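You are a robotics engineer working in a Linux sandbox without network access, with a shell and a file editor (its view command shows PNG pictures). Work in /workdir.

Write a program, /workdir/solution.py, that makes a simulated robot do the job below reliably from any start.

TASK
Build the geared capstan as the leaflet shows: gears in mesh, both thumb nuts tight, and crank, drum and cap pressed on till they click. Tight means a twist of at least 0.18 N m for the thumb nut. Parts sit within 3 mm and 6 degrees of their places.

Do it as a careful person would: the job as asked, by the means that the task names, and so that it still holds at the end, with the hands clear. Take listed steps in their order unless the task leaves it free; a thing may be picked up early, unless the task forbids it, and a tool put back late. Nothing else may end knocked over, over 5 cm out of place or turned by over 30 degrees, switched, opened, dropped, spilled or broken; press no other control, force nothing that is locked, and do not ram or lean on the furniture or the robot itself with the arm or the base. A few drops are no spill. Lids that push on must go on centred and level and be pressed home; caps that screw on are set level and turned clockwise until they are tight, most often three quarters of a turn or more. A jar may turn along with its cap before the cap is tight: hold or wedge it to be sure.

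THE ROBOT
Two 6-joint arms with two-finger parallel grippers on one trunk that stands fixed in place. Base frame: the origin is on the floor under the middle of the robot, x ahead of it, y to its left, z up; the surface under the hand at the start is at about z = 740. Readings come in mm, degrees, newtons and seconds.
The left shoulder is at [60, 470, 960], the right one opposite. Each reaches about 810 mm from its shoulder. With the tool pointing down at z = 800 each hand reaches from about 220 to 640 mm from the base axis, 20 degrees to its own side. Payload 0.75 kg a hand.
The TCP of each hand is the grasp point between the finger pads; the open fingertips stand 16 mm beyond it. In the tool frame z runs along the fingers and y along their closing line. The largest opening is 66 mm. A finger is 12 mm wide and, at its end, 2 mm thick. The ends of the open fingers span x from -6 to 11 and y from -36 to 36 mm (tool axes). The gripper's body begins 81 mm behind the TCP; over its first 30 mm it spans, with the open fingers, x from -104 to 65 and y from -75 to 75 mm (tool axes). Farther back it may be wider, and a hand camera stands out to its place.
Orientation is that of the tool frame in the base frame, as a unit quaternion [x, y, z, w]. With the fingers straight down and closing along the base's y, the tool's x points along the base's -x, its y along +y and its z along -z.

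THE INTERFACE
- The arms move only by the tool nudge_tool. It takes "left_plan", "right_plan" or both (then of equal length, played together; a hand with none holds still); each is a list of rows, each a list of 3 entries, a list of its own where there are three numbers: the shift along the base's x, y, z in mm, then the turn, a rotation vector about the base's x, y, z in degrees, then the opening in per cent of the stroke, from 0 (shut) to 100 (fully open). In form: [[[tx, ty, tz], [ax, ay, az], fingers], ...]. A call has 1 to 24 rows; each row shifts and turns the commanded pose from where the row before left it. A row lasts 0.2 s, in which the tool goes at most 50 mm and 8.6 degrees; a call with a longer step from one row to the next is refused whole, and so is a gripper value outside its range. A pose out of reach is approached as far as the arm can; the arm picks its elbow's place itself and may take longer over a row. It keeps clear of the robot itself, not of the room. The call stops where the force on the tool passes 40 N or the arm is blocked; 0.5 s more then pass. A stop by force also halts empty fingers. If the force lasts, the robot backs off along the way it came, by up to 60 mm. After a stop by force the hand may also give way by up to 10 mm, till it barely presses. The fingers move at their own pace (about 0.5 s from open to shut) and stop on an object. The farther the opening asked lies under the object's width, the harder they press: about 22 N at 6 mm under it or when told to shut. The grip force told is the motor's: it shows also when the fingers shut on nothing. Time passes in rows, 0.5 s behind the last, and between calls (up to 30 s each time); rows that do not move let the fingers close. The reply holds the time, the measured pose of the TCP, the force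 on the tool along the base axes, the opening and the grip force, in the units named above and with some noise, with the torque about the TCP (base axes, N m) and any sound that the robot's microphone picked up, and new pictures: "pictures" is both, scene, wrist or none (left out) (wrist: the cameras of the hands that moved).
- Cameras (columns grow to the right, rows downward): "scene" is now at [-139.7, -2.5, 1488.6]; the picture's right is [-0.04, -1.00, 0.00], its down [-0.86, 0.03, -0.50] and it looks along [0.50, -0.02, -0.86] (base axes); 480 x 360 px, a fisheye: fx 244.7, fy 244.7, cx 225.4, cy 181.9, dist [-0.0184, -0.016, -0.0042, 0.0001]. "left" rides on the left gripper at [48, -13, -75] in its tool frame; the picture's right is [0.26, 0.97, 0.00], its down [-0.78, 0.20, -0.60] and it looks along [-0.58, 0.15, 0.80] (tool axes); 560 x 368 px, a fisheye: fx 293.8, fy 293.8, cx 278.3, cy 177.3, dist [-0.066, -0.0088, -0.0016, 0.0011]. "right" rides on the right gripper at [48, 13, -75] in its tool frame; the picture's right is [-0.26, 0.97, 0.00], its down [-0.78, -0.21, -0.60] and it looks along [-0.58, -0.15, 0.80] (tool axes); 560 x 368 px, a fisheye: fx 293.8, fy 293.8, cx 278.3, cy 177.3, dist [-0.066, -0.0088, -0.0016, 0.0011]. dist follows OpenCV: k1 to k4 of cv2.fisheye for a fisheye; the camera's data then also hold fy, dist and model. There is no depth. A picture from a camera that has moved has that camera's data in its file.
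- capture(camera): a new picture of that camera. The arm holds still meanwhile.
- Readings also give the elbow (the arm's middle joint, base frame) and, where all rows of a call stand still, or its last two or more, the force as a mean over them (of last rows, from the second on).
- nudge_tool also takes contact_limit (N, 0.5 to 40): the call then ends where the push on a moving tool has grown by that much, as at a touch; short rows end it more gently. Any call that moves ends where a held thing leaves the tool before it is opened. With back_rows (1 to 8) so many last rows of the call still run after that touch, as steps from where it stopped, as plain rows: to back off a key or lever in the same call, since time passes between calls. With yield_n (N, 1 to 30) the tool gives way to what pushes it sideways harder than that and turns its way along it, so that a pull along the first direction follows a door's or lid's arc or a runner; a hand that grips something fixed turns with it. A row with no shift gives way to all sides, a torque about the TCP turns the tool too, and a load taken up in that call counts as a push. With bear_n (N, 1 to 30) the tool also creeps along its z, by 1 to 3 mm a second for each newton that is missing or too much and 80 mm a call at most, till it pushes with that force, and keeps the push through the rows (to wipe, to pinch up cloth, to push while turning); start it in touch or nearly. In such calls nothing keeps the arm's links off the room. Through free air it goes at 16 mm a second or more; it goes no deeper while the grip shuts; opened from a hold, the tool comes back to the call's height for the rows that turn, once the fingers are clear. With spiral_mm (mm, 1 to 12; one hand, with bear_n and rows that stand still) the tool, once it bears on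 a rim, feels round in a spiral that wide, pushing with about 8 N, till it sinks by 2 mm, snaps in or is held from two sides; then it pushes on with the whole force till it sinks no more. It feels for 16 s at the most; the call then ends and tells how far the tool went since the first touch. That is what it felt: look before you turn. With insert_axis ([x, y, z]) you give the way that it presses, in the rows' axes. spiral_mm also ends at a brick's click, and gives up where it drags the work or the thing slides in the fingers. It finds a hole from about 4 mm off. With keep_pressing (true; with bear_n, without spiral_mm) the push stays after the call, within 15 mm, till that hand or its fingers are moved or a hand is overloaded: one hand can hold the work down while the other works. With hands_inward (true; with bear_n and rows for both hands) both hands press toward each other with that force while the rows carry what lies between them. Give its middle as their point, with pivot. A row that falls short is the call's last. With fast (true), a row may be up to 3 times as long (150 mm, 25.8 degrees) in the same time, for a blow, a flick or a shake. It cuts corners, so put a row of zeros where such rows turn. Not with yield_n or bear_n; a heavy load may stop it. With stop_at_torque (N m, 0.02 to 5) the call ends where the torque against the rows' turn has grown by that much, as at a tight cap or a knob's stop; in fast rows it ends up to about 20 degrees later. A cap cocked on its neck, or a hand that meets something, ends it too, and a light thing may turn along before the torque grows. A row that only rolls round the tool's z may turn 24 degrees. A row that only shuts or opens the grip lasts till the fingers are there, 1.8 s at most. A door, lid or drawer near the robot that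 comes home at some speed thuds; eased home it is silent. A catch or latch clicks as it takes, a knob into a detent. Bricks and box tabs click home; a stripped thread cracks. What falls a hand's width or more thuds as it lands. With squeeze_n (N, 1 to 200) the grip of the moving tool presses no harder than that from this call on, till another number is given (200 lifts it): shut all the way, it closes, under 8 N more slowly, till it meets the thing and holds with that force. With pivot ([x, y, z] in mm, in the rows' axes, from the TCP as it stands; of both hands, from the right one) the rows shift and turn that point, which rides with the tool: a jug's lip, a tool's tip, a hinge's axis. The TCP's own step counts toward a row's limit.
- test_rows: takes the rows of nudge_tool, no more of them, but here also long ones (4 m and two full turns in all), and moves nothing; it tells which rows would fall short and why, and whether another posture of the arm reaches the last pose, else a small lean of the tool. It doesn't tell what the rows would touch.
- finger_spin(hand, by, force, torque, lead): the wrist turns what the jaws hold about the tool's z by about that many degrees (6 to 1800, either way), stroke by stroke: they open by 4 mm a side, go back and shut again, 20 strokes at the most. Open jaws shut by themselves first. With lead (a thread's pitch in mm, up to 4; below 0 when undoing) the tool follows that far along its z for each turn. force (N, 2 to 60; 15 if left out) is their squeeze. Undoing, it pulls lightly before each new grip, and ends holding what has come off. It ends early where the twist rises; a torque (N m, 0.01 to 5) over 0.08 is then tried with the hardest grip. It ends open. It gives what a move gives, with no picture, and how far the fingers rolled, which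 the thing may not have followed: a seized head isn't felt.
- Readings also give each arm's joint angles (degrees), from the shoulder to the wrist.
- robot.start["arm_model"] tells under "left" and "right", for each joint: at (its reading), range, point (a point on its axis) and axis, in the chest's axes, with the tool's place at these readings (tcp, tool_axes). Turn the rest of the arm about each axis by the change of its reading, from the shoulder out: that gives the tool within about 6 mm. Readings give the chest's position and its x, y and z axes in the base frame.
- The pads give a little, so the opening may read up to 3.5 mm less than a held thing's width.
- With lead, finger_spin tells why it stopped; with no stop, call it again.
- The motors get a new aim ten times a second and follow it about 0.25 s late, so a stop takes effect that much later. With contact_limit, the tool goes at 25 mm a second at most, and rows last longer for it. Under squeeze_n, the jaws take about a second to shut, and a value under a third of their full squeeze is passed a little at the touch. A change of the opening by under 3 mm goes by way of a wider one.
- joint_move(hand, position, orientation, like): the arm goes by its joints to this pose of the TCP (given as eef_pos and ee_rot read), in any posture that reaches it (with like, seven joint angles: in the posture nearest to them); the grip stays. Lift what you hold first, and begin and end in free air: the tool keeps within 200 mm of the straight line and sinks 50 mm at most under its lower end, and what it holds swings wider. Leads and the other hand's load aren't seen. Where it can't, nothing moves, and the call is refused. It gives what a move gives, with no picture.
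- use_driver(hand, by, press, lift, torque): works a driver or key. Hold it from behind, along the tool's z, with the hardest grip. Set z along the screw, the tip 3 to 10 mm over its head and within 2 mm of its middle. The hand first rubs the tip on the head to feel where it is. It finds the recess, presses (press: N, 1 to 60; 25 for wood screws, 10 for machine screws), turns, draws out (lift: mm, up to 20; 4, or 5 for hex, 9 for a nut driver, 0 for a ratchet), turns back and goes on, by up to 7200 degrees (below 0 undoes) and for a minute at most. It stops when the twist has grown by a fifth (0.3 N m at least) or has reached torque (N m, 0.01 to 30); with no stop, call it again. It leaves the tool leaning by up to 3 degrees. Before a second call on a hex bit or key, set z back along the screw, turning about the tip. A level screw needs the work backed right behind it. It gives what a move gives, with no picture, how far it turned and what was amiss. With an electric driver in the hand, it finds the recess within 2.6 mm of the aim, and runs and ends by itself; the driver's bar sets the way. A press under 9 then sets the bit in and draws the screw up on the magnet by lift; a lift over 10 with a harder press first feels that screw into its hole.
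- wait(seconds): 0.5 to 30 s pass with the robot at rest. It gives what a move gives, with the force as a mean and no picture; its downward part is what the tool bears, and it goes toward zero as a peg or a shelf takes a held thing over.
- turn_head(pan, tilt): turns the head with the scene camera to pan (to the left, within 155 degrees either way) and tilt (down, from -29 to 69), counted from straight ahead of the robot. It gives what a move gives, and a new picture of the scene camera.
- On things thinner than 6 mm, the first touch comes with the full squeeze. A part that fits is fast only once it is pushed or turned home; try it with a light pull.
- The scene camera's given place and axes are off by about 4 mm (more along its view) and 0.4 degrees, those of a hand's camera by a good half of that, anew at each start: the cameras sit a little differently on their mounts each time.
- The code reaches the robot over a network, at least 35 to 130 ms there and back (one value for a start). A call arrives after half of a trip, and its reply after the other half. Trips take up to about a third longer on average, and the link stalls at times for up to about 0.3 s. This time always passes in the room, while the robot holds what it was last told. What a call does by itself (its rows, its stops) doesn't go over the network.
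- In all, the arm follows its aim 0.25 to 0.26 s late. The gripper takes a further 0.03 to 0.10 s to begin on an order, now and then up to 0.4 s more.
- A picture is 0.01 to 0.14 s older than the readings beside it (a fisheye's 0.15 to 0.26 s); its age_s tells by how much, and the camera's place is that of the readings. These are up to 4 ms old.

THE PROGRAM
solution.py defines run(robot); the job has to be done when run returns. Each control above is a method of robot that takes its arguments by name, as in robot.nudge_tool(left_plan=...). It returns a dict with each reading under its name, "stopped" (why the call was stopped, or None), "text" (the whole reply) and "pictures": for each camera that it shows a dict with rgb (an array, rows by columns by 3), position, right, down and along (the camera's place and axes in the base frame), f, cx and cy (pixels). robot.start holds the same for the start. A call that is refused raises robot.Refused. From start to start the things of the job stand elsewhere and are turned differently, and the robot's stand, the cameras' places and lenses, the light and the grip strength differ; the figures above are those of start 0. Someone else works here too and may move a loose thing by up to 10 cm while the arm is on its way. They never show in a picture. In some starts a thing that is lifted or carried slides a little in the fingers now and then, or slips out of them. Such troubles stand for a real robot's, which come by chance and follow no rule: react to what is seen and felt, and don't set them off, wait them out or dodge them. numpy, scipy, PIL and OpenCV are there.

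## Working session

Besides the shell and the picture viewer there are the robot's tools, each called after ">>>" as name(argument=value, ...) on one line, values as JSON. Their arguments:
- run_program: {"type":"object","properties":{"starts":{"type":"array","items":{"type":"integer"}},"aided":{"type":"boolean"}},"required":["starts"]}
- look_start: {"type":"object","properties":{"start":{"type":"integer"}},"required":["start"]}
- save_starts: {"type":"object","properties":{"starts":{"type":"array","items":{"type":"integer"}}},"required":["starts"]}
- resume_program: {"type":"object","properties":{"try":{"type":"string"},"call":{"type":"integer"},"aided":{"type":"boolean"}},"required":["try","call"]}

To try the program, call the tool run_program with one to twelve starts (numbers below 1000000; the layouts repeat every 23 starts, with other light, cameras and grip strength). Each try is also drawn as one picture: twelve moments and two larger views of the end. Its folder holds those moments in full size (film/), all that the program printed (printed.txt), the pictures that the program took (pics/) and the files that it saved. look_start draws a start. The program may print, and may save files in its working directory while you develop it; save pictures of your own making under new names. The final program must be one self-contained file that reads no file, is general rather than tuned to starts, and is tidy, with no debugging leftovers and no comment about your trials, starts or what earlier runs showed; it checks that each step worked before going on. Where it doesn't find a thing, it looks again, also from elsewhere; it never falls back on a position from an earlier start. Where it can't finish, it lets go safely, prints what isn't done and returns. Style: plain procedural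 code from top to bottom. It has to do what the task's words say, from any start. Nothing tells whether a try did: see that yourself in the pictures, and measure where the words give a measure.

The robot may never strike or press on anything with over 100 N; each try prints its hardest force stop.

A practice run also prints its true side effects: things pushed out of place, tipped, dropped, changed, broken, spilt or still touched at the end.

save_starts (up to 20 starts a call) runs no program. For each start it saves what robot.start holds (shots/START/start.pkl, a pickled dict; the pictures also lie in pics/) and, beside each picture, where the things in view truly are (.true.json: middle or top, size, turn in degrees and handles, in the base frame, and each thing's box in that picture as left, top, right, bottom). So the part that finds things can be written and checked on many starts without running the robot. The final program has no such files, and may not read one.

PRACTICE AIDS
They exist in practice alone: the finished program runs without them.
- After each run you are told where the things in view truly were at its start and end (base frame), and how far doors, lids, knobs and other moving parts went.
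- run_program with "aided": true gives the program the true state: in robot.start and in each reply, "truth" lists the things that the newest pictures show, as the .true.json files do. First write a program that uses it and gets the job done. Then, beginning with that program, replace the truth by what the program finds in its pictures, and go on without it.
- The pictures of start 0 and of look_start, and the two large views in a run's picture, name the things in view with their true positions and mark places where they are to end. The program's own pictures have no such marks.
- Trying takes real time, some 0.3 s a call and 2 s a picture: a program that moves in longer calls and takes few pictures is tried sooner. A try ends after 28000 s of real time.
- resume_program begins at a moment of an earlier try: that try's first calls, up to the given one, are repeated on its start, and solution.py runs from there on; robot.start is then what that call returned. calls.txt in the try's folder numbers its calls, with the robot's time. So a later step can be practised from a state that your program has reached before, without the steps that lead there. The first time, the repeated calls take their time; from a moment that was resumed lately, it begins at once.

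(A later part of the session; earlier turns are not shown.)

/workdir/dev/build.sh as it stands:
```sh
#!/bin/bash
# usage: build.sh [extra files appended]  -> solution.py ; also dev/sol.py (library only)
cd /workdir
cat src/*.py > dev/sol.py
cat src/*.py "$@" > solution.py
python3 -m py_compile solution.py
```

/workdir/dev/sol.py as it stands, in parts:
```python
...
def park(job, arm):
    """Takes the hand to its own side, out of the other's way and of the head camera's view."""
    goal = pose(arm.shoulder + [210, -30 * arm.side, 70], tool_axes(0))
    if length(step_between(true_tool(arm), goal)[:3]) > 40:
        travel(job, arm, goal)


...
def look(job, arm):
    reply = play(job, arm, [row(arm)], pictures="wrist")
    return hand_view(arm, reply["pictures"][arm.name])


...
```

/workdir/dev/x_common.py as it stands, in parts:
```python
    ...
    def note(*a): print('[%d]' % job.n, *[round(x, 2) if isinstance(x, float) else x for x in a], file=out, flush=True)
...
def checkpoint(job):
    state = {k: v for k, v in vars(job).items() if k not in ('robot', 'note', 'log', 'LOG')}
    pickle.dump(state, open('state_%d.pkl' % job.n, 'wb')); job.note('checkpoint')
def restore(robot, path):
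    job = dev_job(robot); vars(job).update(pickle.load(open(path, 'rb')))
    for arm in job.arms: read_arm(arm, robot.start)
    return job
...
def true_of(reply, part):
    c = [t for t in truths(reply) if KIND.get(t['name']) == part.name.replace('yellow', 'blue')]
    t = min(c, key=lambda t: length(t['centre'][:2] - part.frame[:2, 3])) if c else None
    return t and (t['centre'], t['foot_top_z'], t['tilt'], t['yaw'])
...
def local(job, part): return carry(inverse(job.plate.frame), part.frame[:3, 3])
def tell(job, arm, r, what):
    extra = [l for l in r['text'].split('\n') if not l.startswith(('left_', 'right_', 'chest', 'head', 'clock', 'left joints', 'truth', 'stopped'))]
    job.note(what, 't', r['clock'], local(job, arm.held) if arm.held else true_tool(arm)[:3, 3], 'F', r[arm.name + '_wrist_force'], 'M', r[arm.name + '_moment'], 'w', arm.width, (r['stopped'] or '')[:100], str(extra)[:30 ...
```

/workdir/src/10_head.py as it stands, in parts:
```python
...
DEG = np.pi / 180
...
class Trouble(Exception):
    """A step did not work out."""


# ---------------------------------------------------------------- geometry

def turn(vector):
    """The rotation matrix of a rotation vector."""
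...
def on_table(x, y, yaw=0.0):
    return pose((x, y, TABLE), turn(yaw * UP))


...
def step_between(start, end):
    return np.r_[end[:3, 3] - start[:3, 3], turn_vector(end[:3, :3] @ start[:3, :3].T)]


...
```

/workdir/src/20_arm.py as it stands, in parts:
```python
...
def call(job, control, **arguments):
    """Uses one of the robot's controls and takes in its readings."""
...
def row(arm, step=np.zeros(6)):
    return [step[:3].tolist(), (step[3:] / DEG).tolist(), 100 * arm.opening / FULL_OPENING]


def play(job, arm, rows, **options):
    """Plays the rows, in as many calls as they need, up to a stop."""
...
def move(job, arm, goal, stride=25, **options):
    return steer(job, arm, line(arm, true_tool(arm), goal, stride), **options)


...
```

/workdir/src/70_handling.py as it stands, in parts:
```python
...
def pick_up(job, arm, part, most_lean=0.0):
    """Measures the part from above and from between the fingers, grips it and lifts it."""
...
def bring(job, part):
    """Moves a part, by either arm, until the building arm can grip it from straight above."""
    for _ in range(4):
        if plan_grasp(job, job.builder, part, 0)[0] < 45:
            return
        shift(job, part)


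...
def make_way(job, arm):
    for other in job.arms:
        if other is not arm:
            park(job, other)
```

```bash
cd /workdir; cat src/50_calibrate.py src/60_measure.py src/70_handling.py src/80_build.py
```

```text
# ---------------------------------------------------------------- calibration

PLATE_CONTRAST = np.array([1, 0, -0.4])
# Views of the plate: the hand's yaw, lean ahead and lean aside, and the camera's height.
PLATE_VIEWS = [(0, 0, 0, 270), (45, 10, 12, 230), (0, 25, 0, 190), (-45, 10, -12, 230),
               (-70, 0, 0, 200), (-20, 0, 0, 190), (30, 0, 0, 190)]


def look(job, arm):
    reply = play(job, arm, [row(arm)], pictures="wrist")
    return hand_view(arm, reply["pictures"][arm.name])


def spread(shift, rotation):
    return np.diag(np.r_[np.broadcast_to(shift, 3), np.broadcast_to(rotation, 3) * DEG] ** 2)


def camera_doubt(view, frame, shift, rotation):
    """The covariance that doubt about the camera's pose gives to a frame in its picture."""
    lever = np.eye(6)
    lever[:3, 3:] = np.cross(np.eye(3), frame[:3, 3] - view.frame[:3, 3]).T
    return lever @ spread(shift, rotation) @ lever.T


def fit_thing(view, thing, covariance, windows, cover=None, expected=None, contrast=None):
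    return fit_edges(view, thing.frame,
                     lambda frame: outline(view, Record(name=thing.name, frame=frame), cover),
                     thing.frame if expected is None else expected,
                     covariance, windows, view.blind, contrast)


def calibrate_mount(view):
    """Finds where the camera sits on its hand, from the open fingers in its picture."""
    arm, edges = view.arm, finger_outline(view.gap)
    tool = true_tool(arm, view.joints)
    fit = fit_edges(view, tool, lambda _: edges, tool, spread(3, 0.3), (14, 8, 4, 2), view.rim,
                    np.full(3, 0.6))
    if fit.found > 0.8:
        arm.mounts.append(step_between(arm.mount_as_built, inverse(fit.frame) @ view.frame))
        arm.mount = nudged(arm.mount_as_built, np.median(arm.mounts, axis=0))
        view.frame = tool @ arm.mount
        mask_fingers(view)


def fit_plate_from_afar(view, plate):
    """Fits the plate to a picture whose camera may be far from where it is thought to be."""
    doubt = camera_doubt(view, plate.frame, 12, 4)
    layers, fits = edge_layers(view, 3), []
    for rise in (0, 18, -18):
        guess = Record(name=plate.name, frame=raised(plate.frame, rise))
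        guess.frame = search(view, guess, layers, 64, 4, np.arange(-12, 13, 3) * DEG)[1]
        guess.frame = fit_thing(view, guess, doubt, (30, 20, 12, 6, 3), expected=plate.frame,
                                contrast=PLATE_CONTRAST).frame
        fits.append(fit_thing(view, guess, doubt, (2, 1.5), expected=plate.frame))
        if fits[-1].found > 0.8:
            break
    return max(fits, key=lambda fit: fit.found)


def solve_errors(job, sightings, first_guess):
    """Sets the arms' errors and the plate's place so that all sightings agree."""
    def misses(unknowns):
        job.plate.frame = on_table(*unknowns[:3])
        rows = [(unknowns[:3] - first_guess) / [6, 6, 1.5 * DEG]]
        for arm, error in zip(job.arms, unknowns[3:].reshape(2, -1)):
            arm.error = error
            rows.append((error - ERROR_MEAN) / ERROR_SPREAD)
        for view, seen, weights in sightings:
            plate = true_tool(view.arm, view.joints) @ view.arm.mount @ seen
            miss = weights @ step_between(job.plate.frame, plate)
            rows.append(miss / (1 + miss @ miss / 20) ** 0.4)
        return np.concatenate(rows)

    start = np.r_[job.plate.frame[:2, 3], yaw_of(job.plate.frame),
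                  np.ravel([arm.error for arm in job.arms])]
    misses(least_squares(misses, start, x_scale=np.r_[6, 6, DEG, ERROR_SPREAD, ERROR_SPREAD],
                         ftol=1e-4).x)


def viewpoint(arm, target, yaw, ahead, aside, height):
    """A tool pose that shows the target just below the fingertips, leaning as far as need be."""
    bearing = np.arctan2(*(target - arm.shoulder)[1::-1])
    for lean in np.arange(ahead, 60 * DEG, 4 * DEG):
        axes = turn(bearing * UP) @ turn(aside * X_AXIS - lean * Y_AXIS) @ tool_axes(yaw)
        sight = axes @ [-0.33, 0.08 * arm.side, 0.94]
        tool = pose(target + sight * height / sight[2] - axes @ arm.mount[:3, 3], axes)
        if sight[2] < -0.4 and reaches(arm, tool, 35 * DEG):
            return tool
    return None


def calibrate(job):
    """Works out each arm's errors from pictures of the plate taken in different postures."""
    sightings, first_guess = [], np.r_[job.plate.frame[:2, 3], yaw_of(job.plate.frame)]
    for arm in job.arms:
        count = 0
        for yaw, ahead, aside, height in PLATE_VIEWS + PLATE_VIEWS[::-1]:
            goal = viewpoint(arm, job.plate.frame[:3, 3], arm.side * yaw * DEG, ahead * DEG,
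                             arm.side * aside * DEG, height + 30 * (count == 0))
            if goal is None or count == len(PLATE_VIEWS):
                continue
            travel(job, arm, goal)
            view = look(job, arm)
            calibrate_mount(view)
            fit = fit_plate_from_afar(view, job.plate)
            job.note("cal", arm.name, yaw, ahead, aside, "found", fit.found, fit.extent, "miss", step_between(job.plate.frame, fit.frame) / np.r_[1, 1, 1, DEG, DEG, DEG])
            if fit.found > 0.6 and fit.extent > 250:
                doubt = (np.linalg.inv(fit.evidence + np.linalg.inv(spread(30, 10))) * 2
                         + camera_doubt(view, fit.frame, 0.4, 0.12))
                sightings.append((view, inverse(view.frame) @ fit.frame,
                                  np.linalg.cholesky(np.linalg.inv(doubt)).T))
                solve_errors(job, sightings, first_guess)
                count += 1
        if count < 3:
            raise Trouble(f"the {arm.name} hand's camera does not find the bedplate")
        park(job, arm)


# ---------------------------------------------------------------- measuring things

# For things that are not round: the turn after which they look the same, and a step to search by.
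SYMMETRY = {"pinion": (30, 3), "blue gear": (30, 2.5), "yellow gear": (30, 2.5),
            "output gear": (15, 2.5), "crank": (360, 12), "bridge bar": (180, 1.5)}


def turns_of(thing):
    period, step = SYMMETRY.get(thing.name, (1, 1))
    return np.arange(-(period // step // 2), period / step / 2) * step * DEG


def cover_for(job, view, thing):
    """The height map of the other things that may hide some of this one."""
    others = [other for other in job.things if other is not thing and other.frame is not None
              and length(other.frame[:2, 3] - thing.frame[:2, 3]) < 200]
    return height_map(view, others)


def locate(job, view, thing, reach):
    """Measures a thing that stands on the table within reach of where it is thought to be."""
    cover = cover_for(job, view, thing)
    guess = Record(name=thing.name, frame=on_table(*thing.frame[:2, 3], yaw_of(thing.frame)))
    turns = turns_of(thing)
    if thing.name == "bridge bar":
        turns = turns[np.abs(turns) < 7 * DEG]
    if reach > 8:
        guess.frame = search(view, guess, edge_layers(view, 2), reach, 2, turns[::2], cover)[1]
    guess.frame = search(view, guess, edge_layers(view, 1), min(reach, 4), 1, turns, cover)[1]
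    return fit_thing(view, guess, spread((4, 4, 0.8), (0.3, 0.3, 4)), (4, 2.5, 1.5), cover)


def measure_held(job, view):
    """Measures how the part sits between the fingers, which centre it along their closing line."""
    arm = view.arm
    part, tool = arm.held, true_tool(arm)
    axes = np.kron(np.eye(2), tool[:3, :3])
    lever = np.eye(6)
    lever[:3, 3:] = np.cross(np.eye(3), part.frame[:3, 3] - carry(tool, [1, 0, 10])).T
    doubt = lever @ axes @ spread((1.5, 0.3, 1.5), (0.7, 3, 4)) @ axes.T @ lever.T
    return fit_thing(view, part, doubt, (8, 5, 3, 2, 1.5))


def measure_plate(job, view):
    """Measures the plate from close by, where the arm's last errors then cancel out."""
    plate = job.plate
    cover = cover_for(job, view, plate)
    doubt = camera_doubt(view, plate.frame, 1, 0.25) + spread((1.5, 1.5, 0), (0, 0, 0.5))
    guess = Record(name=plate.name, frame=fit_thing(view, plate, doubt, (10, 5), cover,
                                                    contrast=PLATE_CONTRAST).frame)
    return fit_thing(view, guess, doubt, (2.5, 1.5), cover, expected=plate.frame)


# ---------------------------------------------------------------- picking up and setting down

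# Each part's width at the grip, and the heights of the grip's middle and of the fingertips.
GRIPS = {"short spacer": (15, 7, 2.5), "long spacer": (15, 13, 5), "pillar": (16, 22, 12),
         "pinion": (15.6, 32, 20), "blue gear": (26.6, 16, 11), "yellow gear": (26.6, 16, 11),
         "output gear": (15.6, 16, 11), "bridge bar": (30, 5.5, 2), "thumb nut": (26, 8, 2.5),
         "crank": (40, 7, 2), "drum": (33.7, 34, 20), "cap": (22, 4, 1.5),
         "stud": (5.7, 45, 36)}
HOVER = 42.0
MOST_LEAN = 56 * DEG


def opening_for(part):
    return min(GRIPS[part.name][0] + 20, FULL_OPENING)


def grasp_pose(part, yaw, lean):
    _, middle, tips = GRIPS[part.name]
    axes = tool_axes(yaw, lean)
    pad = [0 if part.name == "thumb nut" else 1.5, 0, 16 - middle + tips]
    tool = pose(part.frame[:3, 3] + middle * UP - axes @ pad, axes)
    lowest = carry(tool, FINGER[0][:4])[:, 2].min()
    return raised(tool, max(part.frame[2, 3] + tips - lowest, 0))


def grasp_yaws(part):
    """The pads lie along the bar, and on two teeth each of a small gear."""
    if part.name == "bridge bar":
        return yaw_of(part.frame) + np.array([90, 270]) * DEG
    if part.name in ("blue gear", "yellow gear"):
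        return yaw_of(part.frame) + np.arange(15, 360, 30) * DEG
    return np.arange(0, 360, 10) * DEG


def above(arm, tool, height=HOVER):
    return drawn_in(arm, tool, tool[2, 3] + height, 0)


def room_for(arm, tool, points, columns):
    """The hand's clearance at a pose and on its way down to it."""
    if not reaches(arm, tool) or carry(tool, BODY_POINTS)[:, 2].min() < TABLE + 5:
        return -np.inf
    return min(clearance(carry(stop, points), columns)
               for stop in (tool, above(arm, tool, 20), above(arm, tool)))


def strain(arm, tool):
    """A cost for postures that are stretched or twisted."""
    joints = readings_for(arm, tool) / DEG
    return (0.05 * abs(joints[5] + 40 * arm.side) + 0.1 * abs(joints[3])
            + 0.3 * max(0, 45 - joints[2]) + 2 * max(0, joints[1] - 77))


def plan_grasp(job, arm, part, most_lean, near=None):
    """The best grasp in reach: upright if it can be, clear of others, the wrist little rolled."""
    columns, points = obstacles(job, part), hand_points(arm, opening_for(part), holding=False)
    best = np.inf, None
    for lean, yaw in product(np.arange(0, most_lean + 1e-6, 4 * DEG), grasp_yaws(part)):
        if lean / DEG > best[0]:
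            break
        tool = grasp_pose(part, yaw, lean)
        room = room_for(arm, tool, points, columns)
        if room > 2:
            cost = lean / DEG + 3 * max(14 - room, 0) + strain(arm, tool)
            if near is not None:
                cost += length(step_between(near, tool)[3:]) / DEG
            if cost < best[0]:
                best = cost, tool
    return best


def pick_up(job, arm, part, most_lean=0.0):
    """Measures the part from above and from between the fingers, grips it and lifts it."""
    arm.opening, tool = opening_for(part), None
    for reach in (16, 6, 6):
        before, tool = tool, plan_grasp(job, arm, part, most_lean, tool)[1]
        if tool is None:
            raise Trouble(f"the {arm.name} hand has no way to grip the {part.name}")
        if before is not None and length(step_between(before, tool)[:3]) < 6:
            break
        travel(job, arm, above(arm, tool))
        fit = locate(job, look(job, arm), part, reach)
        job.note("hover", part.name, fit.found, step_between(part.frame, fit.frame)[:3])
        part.frame = fit.frame
    move(job, arm, above(arm, tool, 20))
    move(job, arm, tool, 10)
    settle(job, arm, tool, within=(1.2, 0.8, 1.2))
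    fit = locate(job, look(job, arm), part, 2)
    job.note("at grasp", part.name, fit.found, step_between(part.frame, fit.frame)[:3], step_between(tool, true_tool(arm)) / np.r_[1, 1, 1, DEG, DEG, DEG])
    part.frame = fit.frame
    set_opening(job, arm, 0)
    job.note("width", arm.width)
    if abs(arm.width + 1.5 - GRIPS[part.name][0]) > 4:
        raise Trouble(f"the fingers did not close on the {part.name}")
    arm.held, arm.grip = part, inverse(true_tool(arm)) @ part.frame
    arm.grip[1, 3] -= carry(arm.grip, GRIPS[part.name][1] * UP)[1]
    move(job, arm, above(arm, true_tool(arm), 30), 10)


def let_go(job, arm, rise=HOVER):
    part, arm.held = arm.held, None
    set_opening(job, arm, GRIPS[part.name][0] + 12)
    move(job, arm, above(arm, true_tool(arm), rise), 12)


def holding_at(arm, position, heading):
    """The tool pose, looking along heading, that holds its part upright with its foot here."""
    tool = inverse(arm.grip)
    tool = pose(position, turn((heading - heading_of(tool)) * UP)) @ tool
    return tool


def heading_of(tool):
    return np.arctan2(-tool[0, 1], tool[1, 1])


def plan_set_down(job, arm):
    """Where to put the held part so that the building arm gets at it as well as may be."""
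    part, columns = arm.held, obstacles(job)
    points, radius = hand_points(arm, GRIPS[part.name][0] + 12), length(skin(part)[:, :2]).max()
    spots = job.table_spots
    room = np.array([clearance(spot[None], columns, 80) for spot in spots]) - radius
    costs = (0.5 * np.maximum(length((spots - job.builder.shoulder)[:, :2]) - 545, 0)
             + np.maximum(40 - room, 0) + 0.03 * length(spots - part.frame[:3, 3]))
    in_reach = length((spots - arm.shoulder)[:, :2]) < 730
    best = np.inf, None
    for index in sorted(np.flatnonzero((room > 14) & in_reach), key=lambda index: costs[index]):
        if costs[index] > best[0] - 15:
            break
        cost, tool = np.inf, None
        for heading in np.arange(0, 360, 15) * DEG:
            option = holding_at(arm, spots[index], heading)
            space = room_for(arm, option, points, columns)
            if space > 5 and 3 * max(14 - space, 0) + strain(arm, option) < cost:
                cost, tool = 3 * max(14 - space, 0) + strain(arm, option), option
        if cost + costs[index] < best[0]:
            there = Record(name=part.name, frame=tool @ arm.grip)
            cost += costs[index] + min(plan_grasp(job, job.builder, there, 0)[0], 60)
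            if cost < best[0]:
                best = cost, tool
    if best[1] is None:
        raise Trouble(f"there is no free place for the {part.name}")
    return best[1]


def set_down(job, arm):
    """Stands the held part on the table."""
    tool = plan_set_down(job, arm)
    spot, heading = (tool @ arm.grip)[:3, 3], heading_of(tool)
    travel(job, arm, above(arm, tool, 25))
    check_grip(job, look(job, arm))
    tool = holding_at(arm, spot, heading)
    move(job, arm, raised(tool, 2), 8)
    for press in (1, 3, 5):
        move(job, arm, raised(tool, -press), touching=True)
        if arm.held.frame[2, 3] < TABLE + 0.8:
            break
    part = arm.held
    job.note("set down", part.name, part.frame[:3, 3], tilt_of(part.frame) / DEG, press)
    part.frame = on_table(*part.frame[:2, 3], yaw_of(part.frame))
    let_go(job, arm)


def check_grip(job, view):
    arm = view.arm
    fit = measure_held(job, view)
    grip = inverse(true_tool(arm)) @ fit.frame
    job.note("held", arm.held.name, fit.found, step_between(arm.grip, grip) / np.r_[1, 1, 1, DEG, DEG, DEG])
    arm.grip, arm.held.frame = grip, fit.frame


def bring(job, part):
    """Moves a part, by either arm, until the building arm can grip it from straight above."""
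    for _ in range(4):
        if plan_grasp(job, job.builder, part, 0)[0] < 45:
            return
        shift(job, part)


def shift(job, part):
    arm = min(job.arms, key=lambda arm: plan_grasp(job, arm, part, MOST_LEAN)[0]
              - 12 * (arm is job.builder))
    make_way(job, arm)
    pick_up(job, arm, part, MOST_LEAN)
    set_down(job, arm)


def make_way(job, arm):
    for other in job.arms:
        if other is not arm:
            park(job, other)


# ---------------------------------------------------------------- building

# The leaflet's steps: the part, its pin's y on the plate, the pin's tip and the part's seat.
STEPS = [("short spacer", -18, 52.3, 12), ("long spacer", -54, 47.3, 12),
         ("pinion", 54, 47.3, 12), ("blue gear", 18, 52.3, 12),
         ("yellow gear", -18, 52.3, 23), ("output gear", -54, 47.3, 34),
         ("pillar", 100, 69.5, 12), ("pillar", -100, 69.5, 12), ("bridge bar", 0, 69.5, 46),
         ("thumb nut", 100, 69.5, 55), ("thumb nut", -100, 69.5, 55),
         ("crank", 54, 64.8, 55.5), ("drum", -54, 64.8, 55.5), ("cap", -54, 101.5, 93.5)]


def far_stud(plate_frame):
    return Record(name="stud", frame=plate_frame @ pose((0, -100, 0)))


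def dragged(frame, shift):
    """About where the plate ends when its far stud is pulled by a level shift."""
    for _ in range(10):
        aside, along, _ = frame[:3, :3].T @ shift / 10
        frame = frame @ pose((0.36 * aside, along, 0), turn(aside / 156 * UP))
    return frame


def view_plate(job):
    arm = job.builder
    travel(job, arm, viewpoint(arm, job.plate.frame[:3, 3], -25 * DEG, 0, 0, 230))
    view = look(job, arm)
    fit = fit_plate_from_afar(view, job.plate)
    job.note("view plate", fit.found, step_between(job.plate.frame, fit.frame) / np.r_[1, 1, 1, DEG, DEG, DEG])
    job.plate.frame = on_table(*fit.frame[:2, 3], yaw_of(fit.frame))


def draw_plate_near(job):
    """Slides the plate by its far stud until the builder can stand upright over that stud."""
    arm, plate = job.builder, job.plate
    stud = far_stud(plate.frame)
    excess = length((stud.frame[:3, 3] - arm.shoulder)[:2]) - 572
    if excess < 10:
        return
    inward = np.arctan2(*(arm.shoulder - stud.frame[:3, 3])[1::-1])
    columns, options = obstacles(job, plate), []
    for angle in np.arange(-40, 41, 5) * DEG:
        shift = outward(inward + angle) * min(excess, 62) / np.cos(angle)
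        end = dragged(plate.frame, shift)
        moved = step_between(plate.frame, end)
        cost = (2 * max(10 - clearance(carry(end, skin(plate)), columns), 0) + 0.1 * length(shift)
                + 5 * max(length(moved[:2]) - 40, 0) + 5 * max(abs(moved[5]) / DEG - 22, 0))
        options.append((cost, shift))
    cost, shift = min(options, key=lambda option: option[0])
    job.note("drag", cost, shift)
    tool = plan_grasp(job, arm, stud, MOST_LEAN)[1]
    arm.opening = opening_for(stud)
    travel(job, arm, above(arm, tool))
    move(job, arm, tool, 10)
    settle(job, arm, tool, within=(1.5, 2, 2))
    set_opening(job, arm, 0)
    goal = aim = nudged(true_tool(arm), np.r_[shift, 0, 0, 0])
    for _ in range(6):
        move(job, arm, aim, 6, touching=True)
        miss = step_between(true_tool(arm), goal)[:3]
        job.note("dragging", miss, arm.width)
        if miss @ unit(shift) < 4 and length(miss[:2]) < 9:
            break
        aim = nudged(aim, np.r_[0.8 * miss, 0, 0, 0])
    move(job, arm, true_tool(arm))
    plate.frame = dragged(plate.frame, (shift - miss) * [1, 1, 0])
    set_opening(job, arm, opening_for(stud))
    move(job, arm, above(arm, true_tool(arm)), 12)
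    arm.opening = FULL_OPENING
    view_plate(job)


def over_pin(job, arm, y, height, twist=0.0):
    """The tool pose that holds its part on a pin's line, the fingers across the row of pins."""
    local = holding_at(arm, (0, y, height), -90 * DEG + twist)
    if arm.held.name == "bridge bar":
        local = pose((0, y, height), turn(-wrapped(yaw_of(local @ arm.grip), np.pi) * UP)) @ pose(
            (0, -y, -height)) @ local
    return job.plate.frame @ local


def line_up(job, arm, y, tip, twist=0.0):
    travel(job, arm, over_pin(job, arm, y, tip + 22))
    view = look(job, arm)
    check_grip(job, view)
    fit = measure_plate(job, view)
    job.note("plate", fit.found, fit.extent, step_between(job.plate.frame, fit.frame) / np.r_[1, 1, 1, DEG, DEG, DEG])
    put_plate(job, fit.frame)
    goal = over_pin(job, arm, y, tip + 2.5, twist)
    move(job, arm, goal, 5)
    settle(job, arm, goal, arm.grip[:3, 3], (1, 1.5, 0.4 if arm.held.name == "bridge bar" else 0.9))


def put_plate(job, frame):
    job.plate.frame = frame
    for thing in job.things:
        if thing.seat is not None:
            thing.frame = frame @ thing.seat
```

```bash
cd /workdir; cat dev/x_common.py dev/x_ins.py dev/x_survey.py dev/dv.py dev/show.py dev/mont.py dev/lay.py
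```

```text
# ======== dev only
import pickle, time, copy
np.set_printoptions(precision=2, suppress=True, linewidth=170)
def dev_job(robot):
    job = Record(robot=robot, arms=[new_arm(n, robot.start) for n in ("left", "right")], tag='', LOG=[], truth={}, n=0)
    out = open('notes.txt', 'w')
    def note(*a): print('[%d]' % job.n, *[round(x, 2) if isinstance(x, float) else x for x in a], file=out, flush=True)
    def log(control, arguments, reply):
        job.n += 1
        job.LOG.append((job.tag, dict(reply, control=control, arguments=arguments, n=job.n, arms=[dict(error=a.error.copy(), mount=a.mount.copy(), lag=a.lag.copy()) for a in job.arms])))
    job.note, job.log = note, log
    return job
def truths(reply):
    return [t for t in reply.get('truth') or []]
def dump(job, **extra):
    pickle.dump(job.LOG, open('log.pkl', 'wb'))
    pickle.dump(dict(arms=[dict(vars(a), held=None) for a in job.arms], plate=job.plate.frame, **extra), open('end.pkl', 'wb'))
def merged(*replies):
    T = []
    for r in replies:
        T += [t for t in truths(r) if not any(u['name'] == t['name'] and length(np.subtract(u['centre'], t['centre'])) < 5 for u in T)]
    return T
KIND={'drive pinion':'pinion','double gear':'blue gear','output gear':'output gear','short spacer':'short spacer','long spacer':'long spacer','bridge pillar':'pillar','bridge bar':'bridge bar','thumb nut':'thumb nut','hand crank':'crank','capstan drum':'drum','drum cap':'cap','capstan bedplate':'bedplate','capstan leaflet':'leaflet'}
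D6 = np.r_[1, 1, 1, DEG, DEG, DEG]
def checkpoint(job):
    state = {k: v for k, v in vars(job).items() if k not in ('robot', 'note', 'log', 'LOG')}
    pickle.dump(state, open('state_%d.pkl' % job.n, 'wb')); job.note('checkpoint')
def restore(robot, path):
    job = dev_job(robot); vars(job).update(pickle.load(open(path, 'rb')))
    for arm in job.arms: read_arm(arm, robot.start)
    return job
def aided_start(robot):
    job = dev_job(robot); job.things, job.clutter = [], []
    for arm in job.arms:
        arm.lag = readings_for(arm, raised(true_tool(arm), 8)) - arm.joints
        move(job, arm, pose(arm.shoulder + [210, -30 * arm.side, 70], tool_axes(0)), 35)
    job.tag = 'scene'
    r = play(job, job.arms[0], [row(job.arms[0])], pictures='scene')
    T = job.T = merged(robot.start, r); n = 0
    for t in T:
        if t['name'] in KIND:
            k = KIND[t['name']]
            if k == 'blue gear':
                n += 1; k = k if n == 1 else 'yellow gear'
            job.things.append(Record(name=k, frame=on_table(*t['centre'][:2], (t['yaw'] + 90) * DEG), seat=None))
        else: job.clutter.append((*t['centre'][:2], np.hypot(*t['size'][:2]) / 2, t['size'][2]))
    job.plate = named(job, 'bedplate')[0]
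    if not named(job, 'leaflet'): job.things.append(Record(name='leaflet', frame=job.plate.frame @ pose((275, 40, 0))))
    job.tag = 'cal'
    calibrate(job)
    checkpoint(job)
    return job
def named(job, name): return [t for t in job.things if t.name == name]
def true_of(reply, part):
    c = [t for t in truths(reply) if KIND.get(t['name']) == part.name.replace('yellow', 'blue')]
    t = min(c, key=lambda t: length(t['centre'][:2] - part.frame[:2, 3])) if c else None
    return t and (t['centre'], t['foot_top_z'], t['tilt'], t['yaw'])
def say(job, arm, reply, what, target=None):
    t = true_tool(arm)
    job.note(what, 'foot' if target is not None else 'tcp', (carry(inverse(target), (t @ arm.grip)[:3, 3]) if target is not None else t[:3, 3]), 'F', reply[arm.name + '_wrist_force'], 'w', arm.width, reply['stopped'] or '')
def aided_more(job):
    job.builder = job.arms[0]
    c = job.plate.frame[:3, 3]
    job.table_spots = np.array([(x, y, TABLE) for x in np.arange(c[0] - 195, 700, 12) for y in np.arange(-300, c[1] + 420, 12)])
    for t in job.things: t.seat = getattr(t, 'seat', None)
    if length(named(job, 'blue gear')[0].frame[:2, 3] - job.builder.shoulder[:2]) > length(named(job, 'yellow gear')[0].frame[:2, 3] - job.builder.shoulder[:2]):
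        a, b = named(job, 'blue gear')[0], named(job, 'yellow gear')[0]; a.name, b.name = b.name, a.name
def local(job, part): return carry(inverse(job.plate.frame), part.frame[:3, 3])
def tell(job, arm, r, what):
    extra = [l for l in r['text'].split('\n') if not l.startswith(('left_', 'right_', 'chest', 'head', 'clock', 'left joints', 'truth', 'stopped'))]
    job.note(what, 't', r['clock'], local(job, arm.held) if arm.held else true_tool(arm)[:3, 3], 'F', r[arm.name + '_wrist_force'], 'M', r[arm.name + '_moment'], 'w', arm.width, (r['stopped'] or '')[:100], str(extra)[:300])
def run(robot):
    import os
    if 0: job = restore(robot, '')
    else:
        job = aided_start(robot); aided_more(job); job.step = 0
    L = job.builder
    try:
        if job.step == 0: job.tag = 'drag'; draw_plate_near(job)
        while job.step < len(STEPS):
            name, y, tip, seat = STEPS[job.step]
            job.tag = name; job.note('=====', name)
            if not L.held:
                part = min([t for t in named(job, name) if t.seat is None], key=lambda t: length(t.frame[:3, 3] - L.shoulder))
                bring(job, part); make_way(job, L)
                pick_up(job, L, part)
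                line_up(job, L, y, tip); checkpoint(job)
            part = L.held
            tell(job, L, job.LOG[-1][1], 'lined')
            r = call(job, 'nudge_tool', left_plan=[row(L)] * 3, bear_n=8, spiral_mm=4); L.lag *= 0; tell(job, L, r, 'spiral')
            look(job, L); job.note(true_of(job.LOG[-1][1], part))
            if name == 'thumb nut':
                checkpoint(job)
                r = call(job, 'finger_spin', hand='left', by=1800, torque=0.25, lead=1); tell(job, L, r, 'spin')
            if name in ('crank', 'drum', 'cap'):
                r = call(job, 'nudge_tool', left_plan=[row(L)] * 10, bear_n=25); tell(job, L, r, 'press')
            part.seat = inverse(job.plate.frame) @ part.frame; part.seat = pose((0, y, seat), turn(yaw_of(part.seat) * UP))
            L.held = None; put_plate(job, job.plate.frame)
            r = set_opening(job, L, GRIPS[name][0] + 12); tell(job, L, r, 'open')
            move(job, L, above(L, true_tool(L)), 12)
            look(job, L); job.note(true_of(job.LOG[-1][1], part))
            job.step += 1; checkpoint(job)
    finally:
        dump(job)
def travel(job, arm, goal):
    move(job, arm, goal)
def park(job, arm):
    move(job, arm, pose((260, 440 * arm.side, 1040), tool_axes(0)))
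def in_sight(view, frame, spots):
    moved = Record(**{**vars(view), "frame": frame})
    return ~pick(view.wide, project(moved, spots)) & (length(spots - frame[:3, 3]) < 400)
def run(robot):
    job = dev_job(robot)
    for arm in job.arms:
        arm.lag = readings_for(arm, raised(true_tool(arm), 8)) - arm.joints
        park(job, arm)
    job.tag = 'scene'
    r = play(job, job.arms[0], [row(job.arms[0])], pictures='scene')
    T = {t['name']: t for t in truths(robot.start) + truths(r)}
    c = T['capstan bedplate']['centre']
    job.plate = Record(name='bedplate', frame=on_table(c[0] + 3, c[1] - 3))
    views = []
    global look
    look0 = look
    def look(job, arm):
        views.append(look0(job, arm)); return views[-1]
    try:
        job.tag = 'cal'
        calibrate(job)
        for arm in job.arms:
            print(arm.name, arm.error[:9] / DEG, arm.error[9:], np.median(arm.mounts, 0)[:3], len(arm.mounts))
        print('plate', job.plate.frame[:2, 3] - c[:2], yaw_of(job.plate.frame) / DEG)
        job.tag = 'survey'
        spots = np.array([(x, y, TABLE + 5) for x in range(220, 740, 15) for y in range(-370, 620, 15)])
        spots = spots[(spots[:, 0] < 640) | (np.abs(spots[:, 1] - 140) > 170)]
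        need = np.ones(len(spots))
        for v in views:
            v.wide = cv2.dilate(v.blind.astype(np.uint8), np.ones((19, 19))) > 0
            need[in_sight(v, true_tool(v.arm, v.joints) @ v.arm.mount, spots)] *= 0.1
        opts = []
        for arm in job.arms:
            v = [v for v in views if v.arm is arm][-1]
            for x, y, yaw in product(range(250, 560, 70), range(-400, 620, 70), (-90, -45, 0, 45, 90)):
                g = pose((x, y, 935), tool_axes(yaw * DEG))
                if reaches(arm, g, 30 * DEG) and length(g[:2, 3] - arm.shoulder[:2]) > 230 and y * arm.side > -60:
                    opts.append((arm, g, in_sight(v, g @ arm.mount, spots)))
        last = None
        for k in range(10):
            arm, g, s = max(opts, key=lambda o: need @ o[2])
            if last is not None and last is not arm: park(job, last)
            last = arm
            move(job, arm, g); look(job, arm); need[s] *= 0.1
            print(arm.name, g[:2, 3], round(yaw_of(g) / DEG), (need == 1).sum(), end='; ')
    finally:
        dump(job, T=T, start=truths(robot.start))
from show import *; from ld import *
import pickle,time
np.set_printoptions(precision=2,suppress=True,linewidth=170)
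ST=pickle.load(open('/workdir/shots/8/start.pkl','rb'))
KIND={'drive pinion':'pinion','double gear':'blue gear','output gear':'output gear','short spacer':'short spacer','long spacer':'long spacer','bridge pillar':'pillar','bridge bar':'bridge bar','thumb nut':'thumb nut','hand crank':'crank','capstan drum':'drum','drum cap':'cap','capstan bedplate':'bedplate'}
def end(run): return pickle.load(open(f'/workdir/runs/{run}/end.pkl','rb'))
def views(run,test=lambda t:True,final=True):
    E=end(run) if final else None; out=[]
    for t,c,p,r in pics(run):
        if c=='scene' or not test(t): continue
        arm=new_arm(c,ST); a=(E['arms'] if final else r['arms'])[c=='right']; arm.error=a['error']; arm.mount=a['mount']; read_arm(arm,r)
        v=hand_view(arm,p); v.tag=t; v.reply=r; v.rgb=p['rgb']; out.append(v)
    return out
import numpy as np, cv2
from sol import *
from mont import mont
def overlay(view, items, box=None, sc=2, gamma=1):
    """items: list of (thing or (points,vectors,frame), colour)"""
    im=np.clip(255*(view.image[...,::-1]/255)**gamma,0,255).astype(np.uint8).copy()
    im[view.blind]=(im[view.blind]*0.8+np.array([0,0,25])).astype(np.uint8)
    im=cv2.resize(im,None,fx=sc,fy=sc,interpolation=cv2.INTER_CUBIC)
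    for it,col in items:
        if isinstance(it,tuple): p,v,f=it
        else: p,v=outline(view,it); f=it.frame
        for u in project(view,carry(f,p)):
            if np.all(np.abs(u)<2000): cv2.circle(im,tuple(np.round(((u+.5)*sc-.5)*16).astype(int)),10,col,-1,cv2.LINE_AA,4)
    if box is not None:
        c,h=box; c=np.round(np.array(c)*sc).astype(int); h=int(h*sc)
        im=cv2.copyMakeBorder(im,h,h,h,h,0); c=np.clip(c,0,[im.shape[1]-2*h,im.shape[0]-2*h]); im=im[c[1]:c[1]+2*h,c[0]:c[0]+2*h]
    return cv2.rotate(im,cv2.ROTATE_180)
import sys,cv2,numpy as np
def mont(imgs,cols,scale=1,out='/workdir/dev/v.png',labels=None):
    ims=[]
    for k,i in enumerate(imgs):
        if isinstance(i,str): i=cv2.imread(i)
        i=cv2.resize(i,None,fx=scale,fy=scale,interpolation=cv2.INTER_CUBIC if scale>1 else cv2.INTER_AREA)
        if labels: cv2.putText(i,str(labels[k]),(4,14),0,0.45,(0,255,255),1,cv2.LINE_AA)
        ims.append(i)
    H=max(i.shape[0] for i in ims); W=max(i.shape[1] for i in ims)
    rows=(len(ims)+cols-1)//cols
    o=np.zeros((rows*H,cols*W,3),np.uint8)
    for k,i in enumerate(ims): o[k//cols*H:k//cols*H+i.shape[0],k%cols*W:k%cols*W+i.shape[1]]=i
    cv2.imwrite(out,o)
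import json,glob,pickle
from dv import *
def layout(s):
    T=[]
    for c in ('scene','left','right'):
        for t in json.load(open(f'/workdir/shots/{s}/pics/000_{c}.true.json'))['things']:
            if not any(u['name']==t['name'] and u['centre']==t['centre'] for u in T): T.append(t)
    return T
if __name__=='__main__':
  for s in range(23):
    T=layout(s); pl=[t for t in T if 'bedplate' in t['name']]; lf=[t for t in T if 'capstan leaflet' in t['name']]
    P=[t for t in T if t['name'] in KIND and 'bedplate' not in t['name']]
    d=[(min(np.hypot(t['centre'][0]-60,t['centre'][1]-y) for y in (470,-470)),t['name'].split()[-1][:5]) for t in P]
    b=[t for t in T if t['name']=='bridge bar']
    print(s,len(P),pl and pl[0]['centre'][:2],'leaf',lf and (lf[0]['centre'][:2],lf[0]['yaw']),'bar',b and (b[0]['centre'][:2],b[0]['yaw']),[(int(a),n) for a,n in sorted(d)[::-1] if a>640])
```

```bash
cd /workdir; ls runs/013_start0 runs/013_start0/film runs/013_start0/pics | head -120; cat runs/013_start0/printed.txt | tail -20; sed -n 95,125p runs/013_start0/calls.txt | cut -c1-200
```

```text
runs/013_start0:
calls.txt
end.pkl
film
film.png
log.pkl
notes.txt
pics
printed.txt
solution.py
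state_100.pkl
state_105.pkl
state_33.pkl
state_59.pkl
state_64.pkl

runs/013_start0/film:
00_0s.png
01_6s.png
02_29s.png
03_46s.png
04_61s.png
05_82s.png
06_95s.png
07_114s.png
08_136s.png
09_153s.png
10_190s.png
11_210s.png

runs/013_start0/pics:
000_left.json
000_left.png
000_right.json
000_right.png
000_scene.json
000_scene.png
004_scene.json
004_scene.png
006_left.json
006_left.png
009_left.json
009_left.png
011_left.json
011_left.png
014_left.json
014_left.png
016_left.json
016_left.png
019_left.json
019_left.png
021_left.json
021_left.png
025_right.json
025_right.png
028_right.json
028_right.png
030_right.json
030_right.png
033_right.json
033_right.png
035_right.json
035_right.png
038_right.json
038_right.png
040_right.json
040_right.png
055_left.json
055_left.png
059_left.json
059_left.png
062_left.json
062_left.png
069_left.json
069_left.png
078_left.json
078_left.png
081_left.json
081_left.png
084_left.json
084_left.png
091_left.json
091_left.png
096_left.json
096_left.png
103_left.json
103_left.png
111_left.json
111_left.png
117_left.json
117_left.png
125_left.json
125_left.png
128_left.json
128_left.png
132_left.json
132_left.png
134_left.json
134_left.png
139_left.json
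139_left.png
Traceback (most recent call last):
  File "solution.py", line 1262, in run
    pick_up(job, L, part)
    ~~~~~~~^^^^^^^^^^^^^^
  File "solution.py", line 977, in pick_up
    raise Trouble(f"the fingers did not close on the {part.name}")
<run_path>.Trouble: the fingers did not close on the pinion
95 175.5 s nudge_tool
96 177.3 s nudge_tool
97 178.1 s nudge_tool
98 178.9 s nudge_tool
99 179.7 s nudge_tool
100 180.4 s nudge_tool
101 189.6 s nudge_tool
102 190.4 s nudge_tool
103 191.8 s nudge_tool
104 193.2 s nudge_tool
105 193.9 s nudge_tool
106 199.4 s nudge_tool
107 201.0 s nudge_tool
108 201.7 s nudge_tool
109 203.3 s nudge_tool
110 204.1 s nudge_tool
111 205.0 s nudge_tool
112 206.0 s nudge_tool
113 206.7 s nudge_tool
114 207.5 s nudge_tool
115 208.3 s nudge_tool
116 209.6 s nudge_tool
```

View /workdir/start0/pics/000_scene.png

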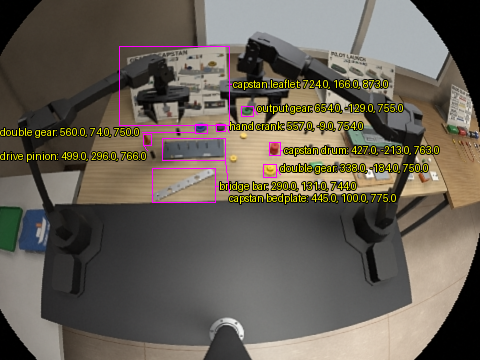

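```bash
cd /workdir; cat dev/ld.py; python3 - <<'E'
import re
s=open('dev/x_ins.py').read()
s=s.replace("if 0: job = restore(robot, '')","if 1: job = restore(robot, '/workdir/runs/013_start0/state_105.pkl')")
s=s.replace("""                bring(job, part); make_way(job, L)
                pick_up(job, L, part)
""","""                for attempt in range(2):
                    try:
                        bring(job, part); make_way(job, L)
                        pick_up(job, L, part); break
                    except Lost as e:
                        job.note('LOST', e); t = true_of(job.LOG[-1][1], part)
                        if t is None:
                            for a in job.arms: park(job, a)
                            t = true_of(play(job, L, [row(L)], pictures='scene'), part)
                        part.frame = on_table(*t[0][:2], (t[3] + 90) * DEG)
""")
s=s.replace("""            look(job, L); job.note(true_of(job.LOG[-1][1], part))
            if name == 'thumb nut':""","""            look(job, L); job.note(true_of(job.LOG[-1][1], part))
            if local(job, part)[2] > seat + 1.5 and name not in ('thumb nut', 'crank', 'drum', 'cap'):
                checkpoint(job)
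                r = call(job, 'nudge_tool', left_plan=[row(L)] * 10, bear_n=10); tell(job, L, r, 'bear')
                look(job, L); job.note(true_of(job.LOG[-1][1], part))
            if name == 'thumb nut':""")
open('dev/x_ins.py','w').write(s)
s=open('src/10_head.py').read()
s=s.replace('''    """A step did not work out."""
''','''    """A step did not work out."""


class Lost(Trouble):
    """A part is not where it was thought to be."""
''')
open('src/10_head.py','w').write(s)
s=open('src/70_handling.py').read()
s=s.replace('''step_between(part.frame, fit.frame)[:3])
        part.frame = fit.frame
    move(''','''step_between(part.frame, fit.frame)[:3])
        if fit.found < 0.3:
            raise Lost(f"the {part.name} is not where it was")
        part.frame = fit.frame
    move(''')
open('src/70_handling.py','w').write(s)
E
dev/build.sh dev/x_common.py dev/x_ins.py
```

```text
import pickle,numpy as np,cv2
def load(run): return pickle.load(open(f'/workdir/runs/{run}/log.pkl','rb'))
def pics(run,tags=None):
    o=[]
    for t,r in load(run):
        for c,p in (r.get('pictures') or {}).items():
            if tags is None or t in tags: o.append((t,c,p,r))
    return o
def bgr(p,rot=True):
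    i=np.ascontiguousarray(p['rgb'][...,::-1])
    return cv2.rotate(i,cv2.ROTATE_180) if rot else i
```

>>> resume_program(try="013_start0", call=105, aided=true)

```text
start 0: the program crashed; ended at 262 s after 38 calls; force stops 0; side effects: gc first is still touched; picture: runs/014_start0/film.png
truly, at the start (base frame, mm): drive pinion middle [499.0, 296.0, 766.0], turned 101.0 degrees; double gear middle [560.0, 74.0, 750.0], turned -122.0 degrees; double gear middle [338.0, -184.0, 750.0], turned -10.0 degrees; output gear middle [654.0, -129.0, 755.0], turned -44.0 degrees; short spacer middle [427.0, 482.0, 745.0], turned 41.0 degrees; long spacer middle [592.0, 168.0, 751.0], turned -11.0 degrees; bridge pillar middle [531.0, 165.0, 757.0], turned 109.0 degrees; bridge pillar middle [420.0, 258.0, 757.0], turned 25.0 degrees; bridge bar middle [290.0, 131.0, 744.0], turned -64.0 degrees; thumb nut middle [501.0, -101.0, 747.0], turned 5.0 degrees; thumb nut middle [390.0, -53.0, 747.0], turned 23.0 degrees; hand crank middle [557.0, -9.0, 754.0], turned 88.0 degrees; capstan drum middle [427.0, -213.0, 763.0], turned -134.0 degrees; drum cap middle [281.0, -68.0, 748.0], turned -72.0 degrees; capstan bedplate middle [445.0, 100.0, 775.0], turned -90.0 degrees; capstan leaflet middle [724.0, 166.0, 873.0], turned -87.0 degrees
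truly, at the end (base frame, mm): drive pinion middle [512.0, 146.0, 750.0], turned -4.0 degrees; double gear middle [559.0, 68.0, 750.0], turned -129.0 degrees; double gear middle [338.0, -184.0, 750.0], turned -10.0 degrees; output gear middle [654.0, -129.0, 755.0], turned -44.0 degrees; short spacer middle [424.0, 90.0, 757.0], turned -97.0 degrees; long spacer middle [417.0, 55.0, 763.0], turned -144.0 degrees; bridge pillar middle [533.0, 164.0, 757.0], turned 110.0 degrees; bridge pillar middle [420.0, 258.0, 757.0], turned 25.0 degrees; bridge bar middle [290.0, 131.0, 744.0], turned -64.0 degrees; thumb nut middle [501.0, -101.0, 747.0], turned 5.0 degrees; thumb nut middle [390.0, -53.0, 747.0], turned 23.0 degrees; hand crank middle [557.0, -9.0, 754.0], turned 88.0 degrees; capstan drum middle [427.0, -213.0, 763.0], turned -134.0 degrees; drum cap middle [281.0, -68.0, 748.0], turned -72.0 degrees; capstan bedplate middle [427.0, 108.0, 775.0], turned -100.0 degrees; capstan leaflet middle [724.0, 166.0, 873.0], turned -87.0 degrees
Traceback (most recent call last):
  File "solution.py", line 1269, in run
    bring(job, part); make_way(job, L)
    ~~~~~^^^^^^^^^^^
  File "solution.py", line 1066, in bring
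    shift(job, part)
    ~~~~~^^^^^^^^^^^
  File "solution.py", line 1073, in shift
    pick_up(job, arm, part, MOST_LEAN)
    ~~~~~~~^^^^^^^^^^^^^^^^^^^^^^^^^^^
  File "solution.py", line 983, in pick_up
    raise Trouble(f"the fingers did not close on the {part.name}")
<run_path>.Trouble: the fingers did not close on the blue gear
```

```bash
cd /workdir; cat runs/014_start0/notes.txt | cut -c1-330; ls runs/014_start0/pics | grep png | tr '\n' ' '
```

```text
[105] ===== pinion
[108] hover pinion 0.02 [17.31 -3.92 -0.  ]
[108] LOST the pinion is not where it was
[110] hover pinion 0.81 [-2.82 -2.61  0.27]
[117] at grasp pinion 0.85 [-0.07 -0.03 -0.33] [ 0.21  0.13 -0.39 -0.18 -0.07  0.25]
[118] width 14.4
[121] held pinion 0.84 [-0.07 -0.1   0.28 -0.11  0.02  0.1 ]
[121] plate 0.96 458.14 [ 0.09 -0.21  0.59 -0.06  0.09 -0.09]
[126] checkpoint
[126] lined t 224.3 [ 0.62 53.18 50.91] F [-2.2, 1.9, -4.7] M [-0.07, -0.08, -0.03] w 14.4  []
[127] spiral t 242.5 [ 9.05 49.75 46.85] F [-3.5, 2.8, 12.3] M [0.18, 0.43, -0.05] w 14.6  ['the left tool went since the first touch: [1.7, 0.5, -1.5]']
[128] ([444.0, 156.0, 814.0], [786.0, 842.0], 4, -28.0)
[128] checkpoint
[129] bear t 245.8 [ 9.94 49.28 47.05] F [-2.7, 2.0, 13.7] M [0.22, 0.42, -0.07] w 14.6  []
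[130] ([445.0, 155.0, 814.0], [787.0, 842.0], 4, -28.0)
[131] open t 248.2 [440.73 153.28 822.74] F [0.1, 0.1, 0.5] M [0.01, -0.16, 0.02] w 27.6  []
[133] ([512.0, 146.0, 750.0], [727.0, 773.0], 98, -4.0)
[133] checkpoint
[133] ===== blue gear
[135] hover blue gear 0.73 [-4.6  -1.48 -0.62]
[142] at grasp blue gear 0.69 [-0.11  0.33 -0.19] [ 4.07 -2.11  7.17 -0.36 -0.62  0.25]
[143] width 0.0
130_left.png 134_left.png 136_left.png 143_left.png 148_left.png 157_left.png 159_left.png 162_left.png 164_left.png 172_left.png 
```

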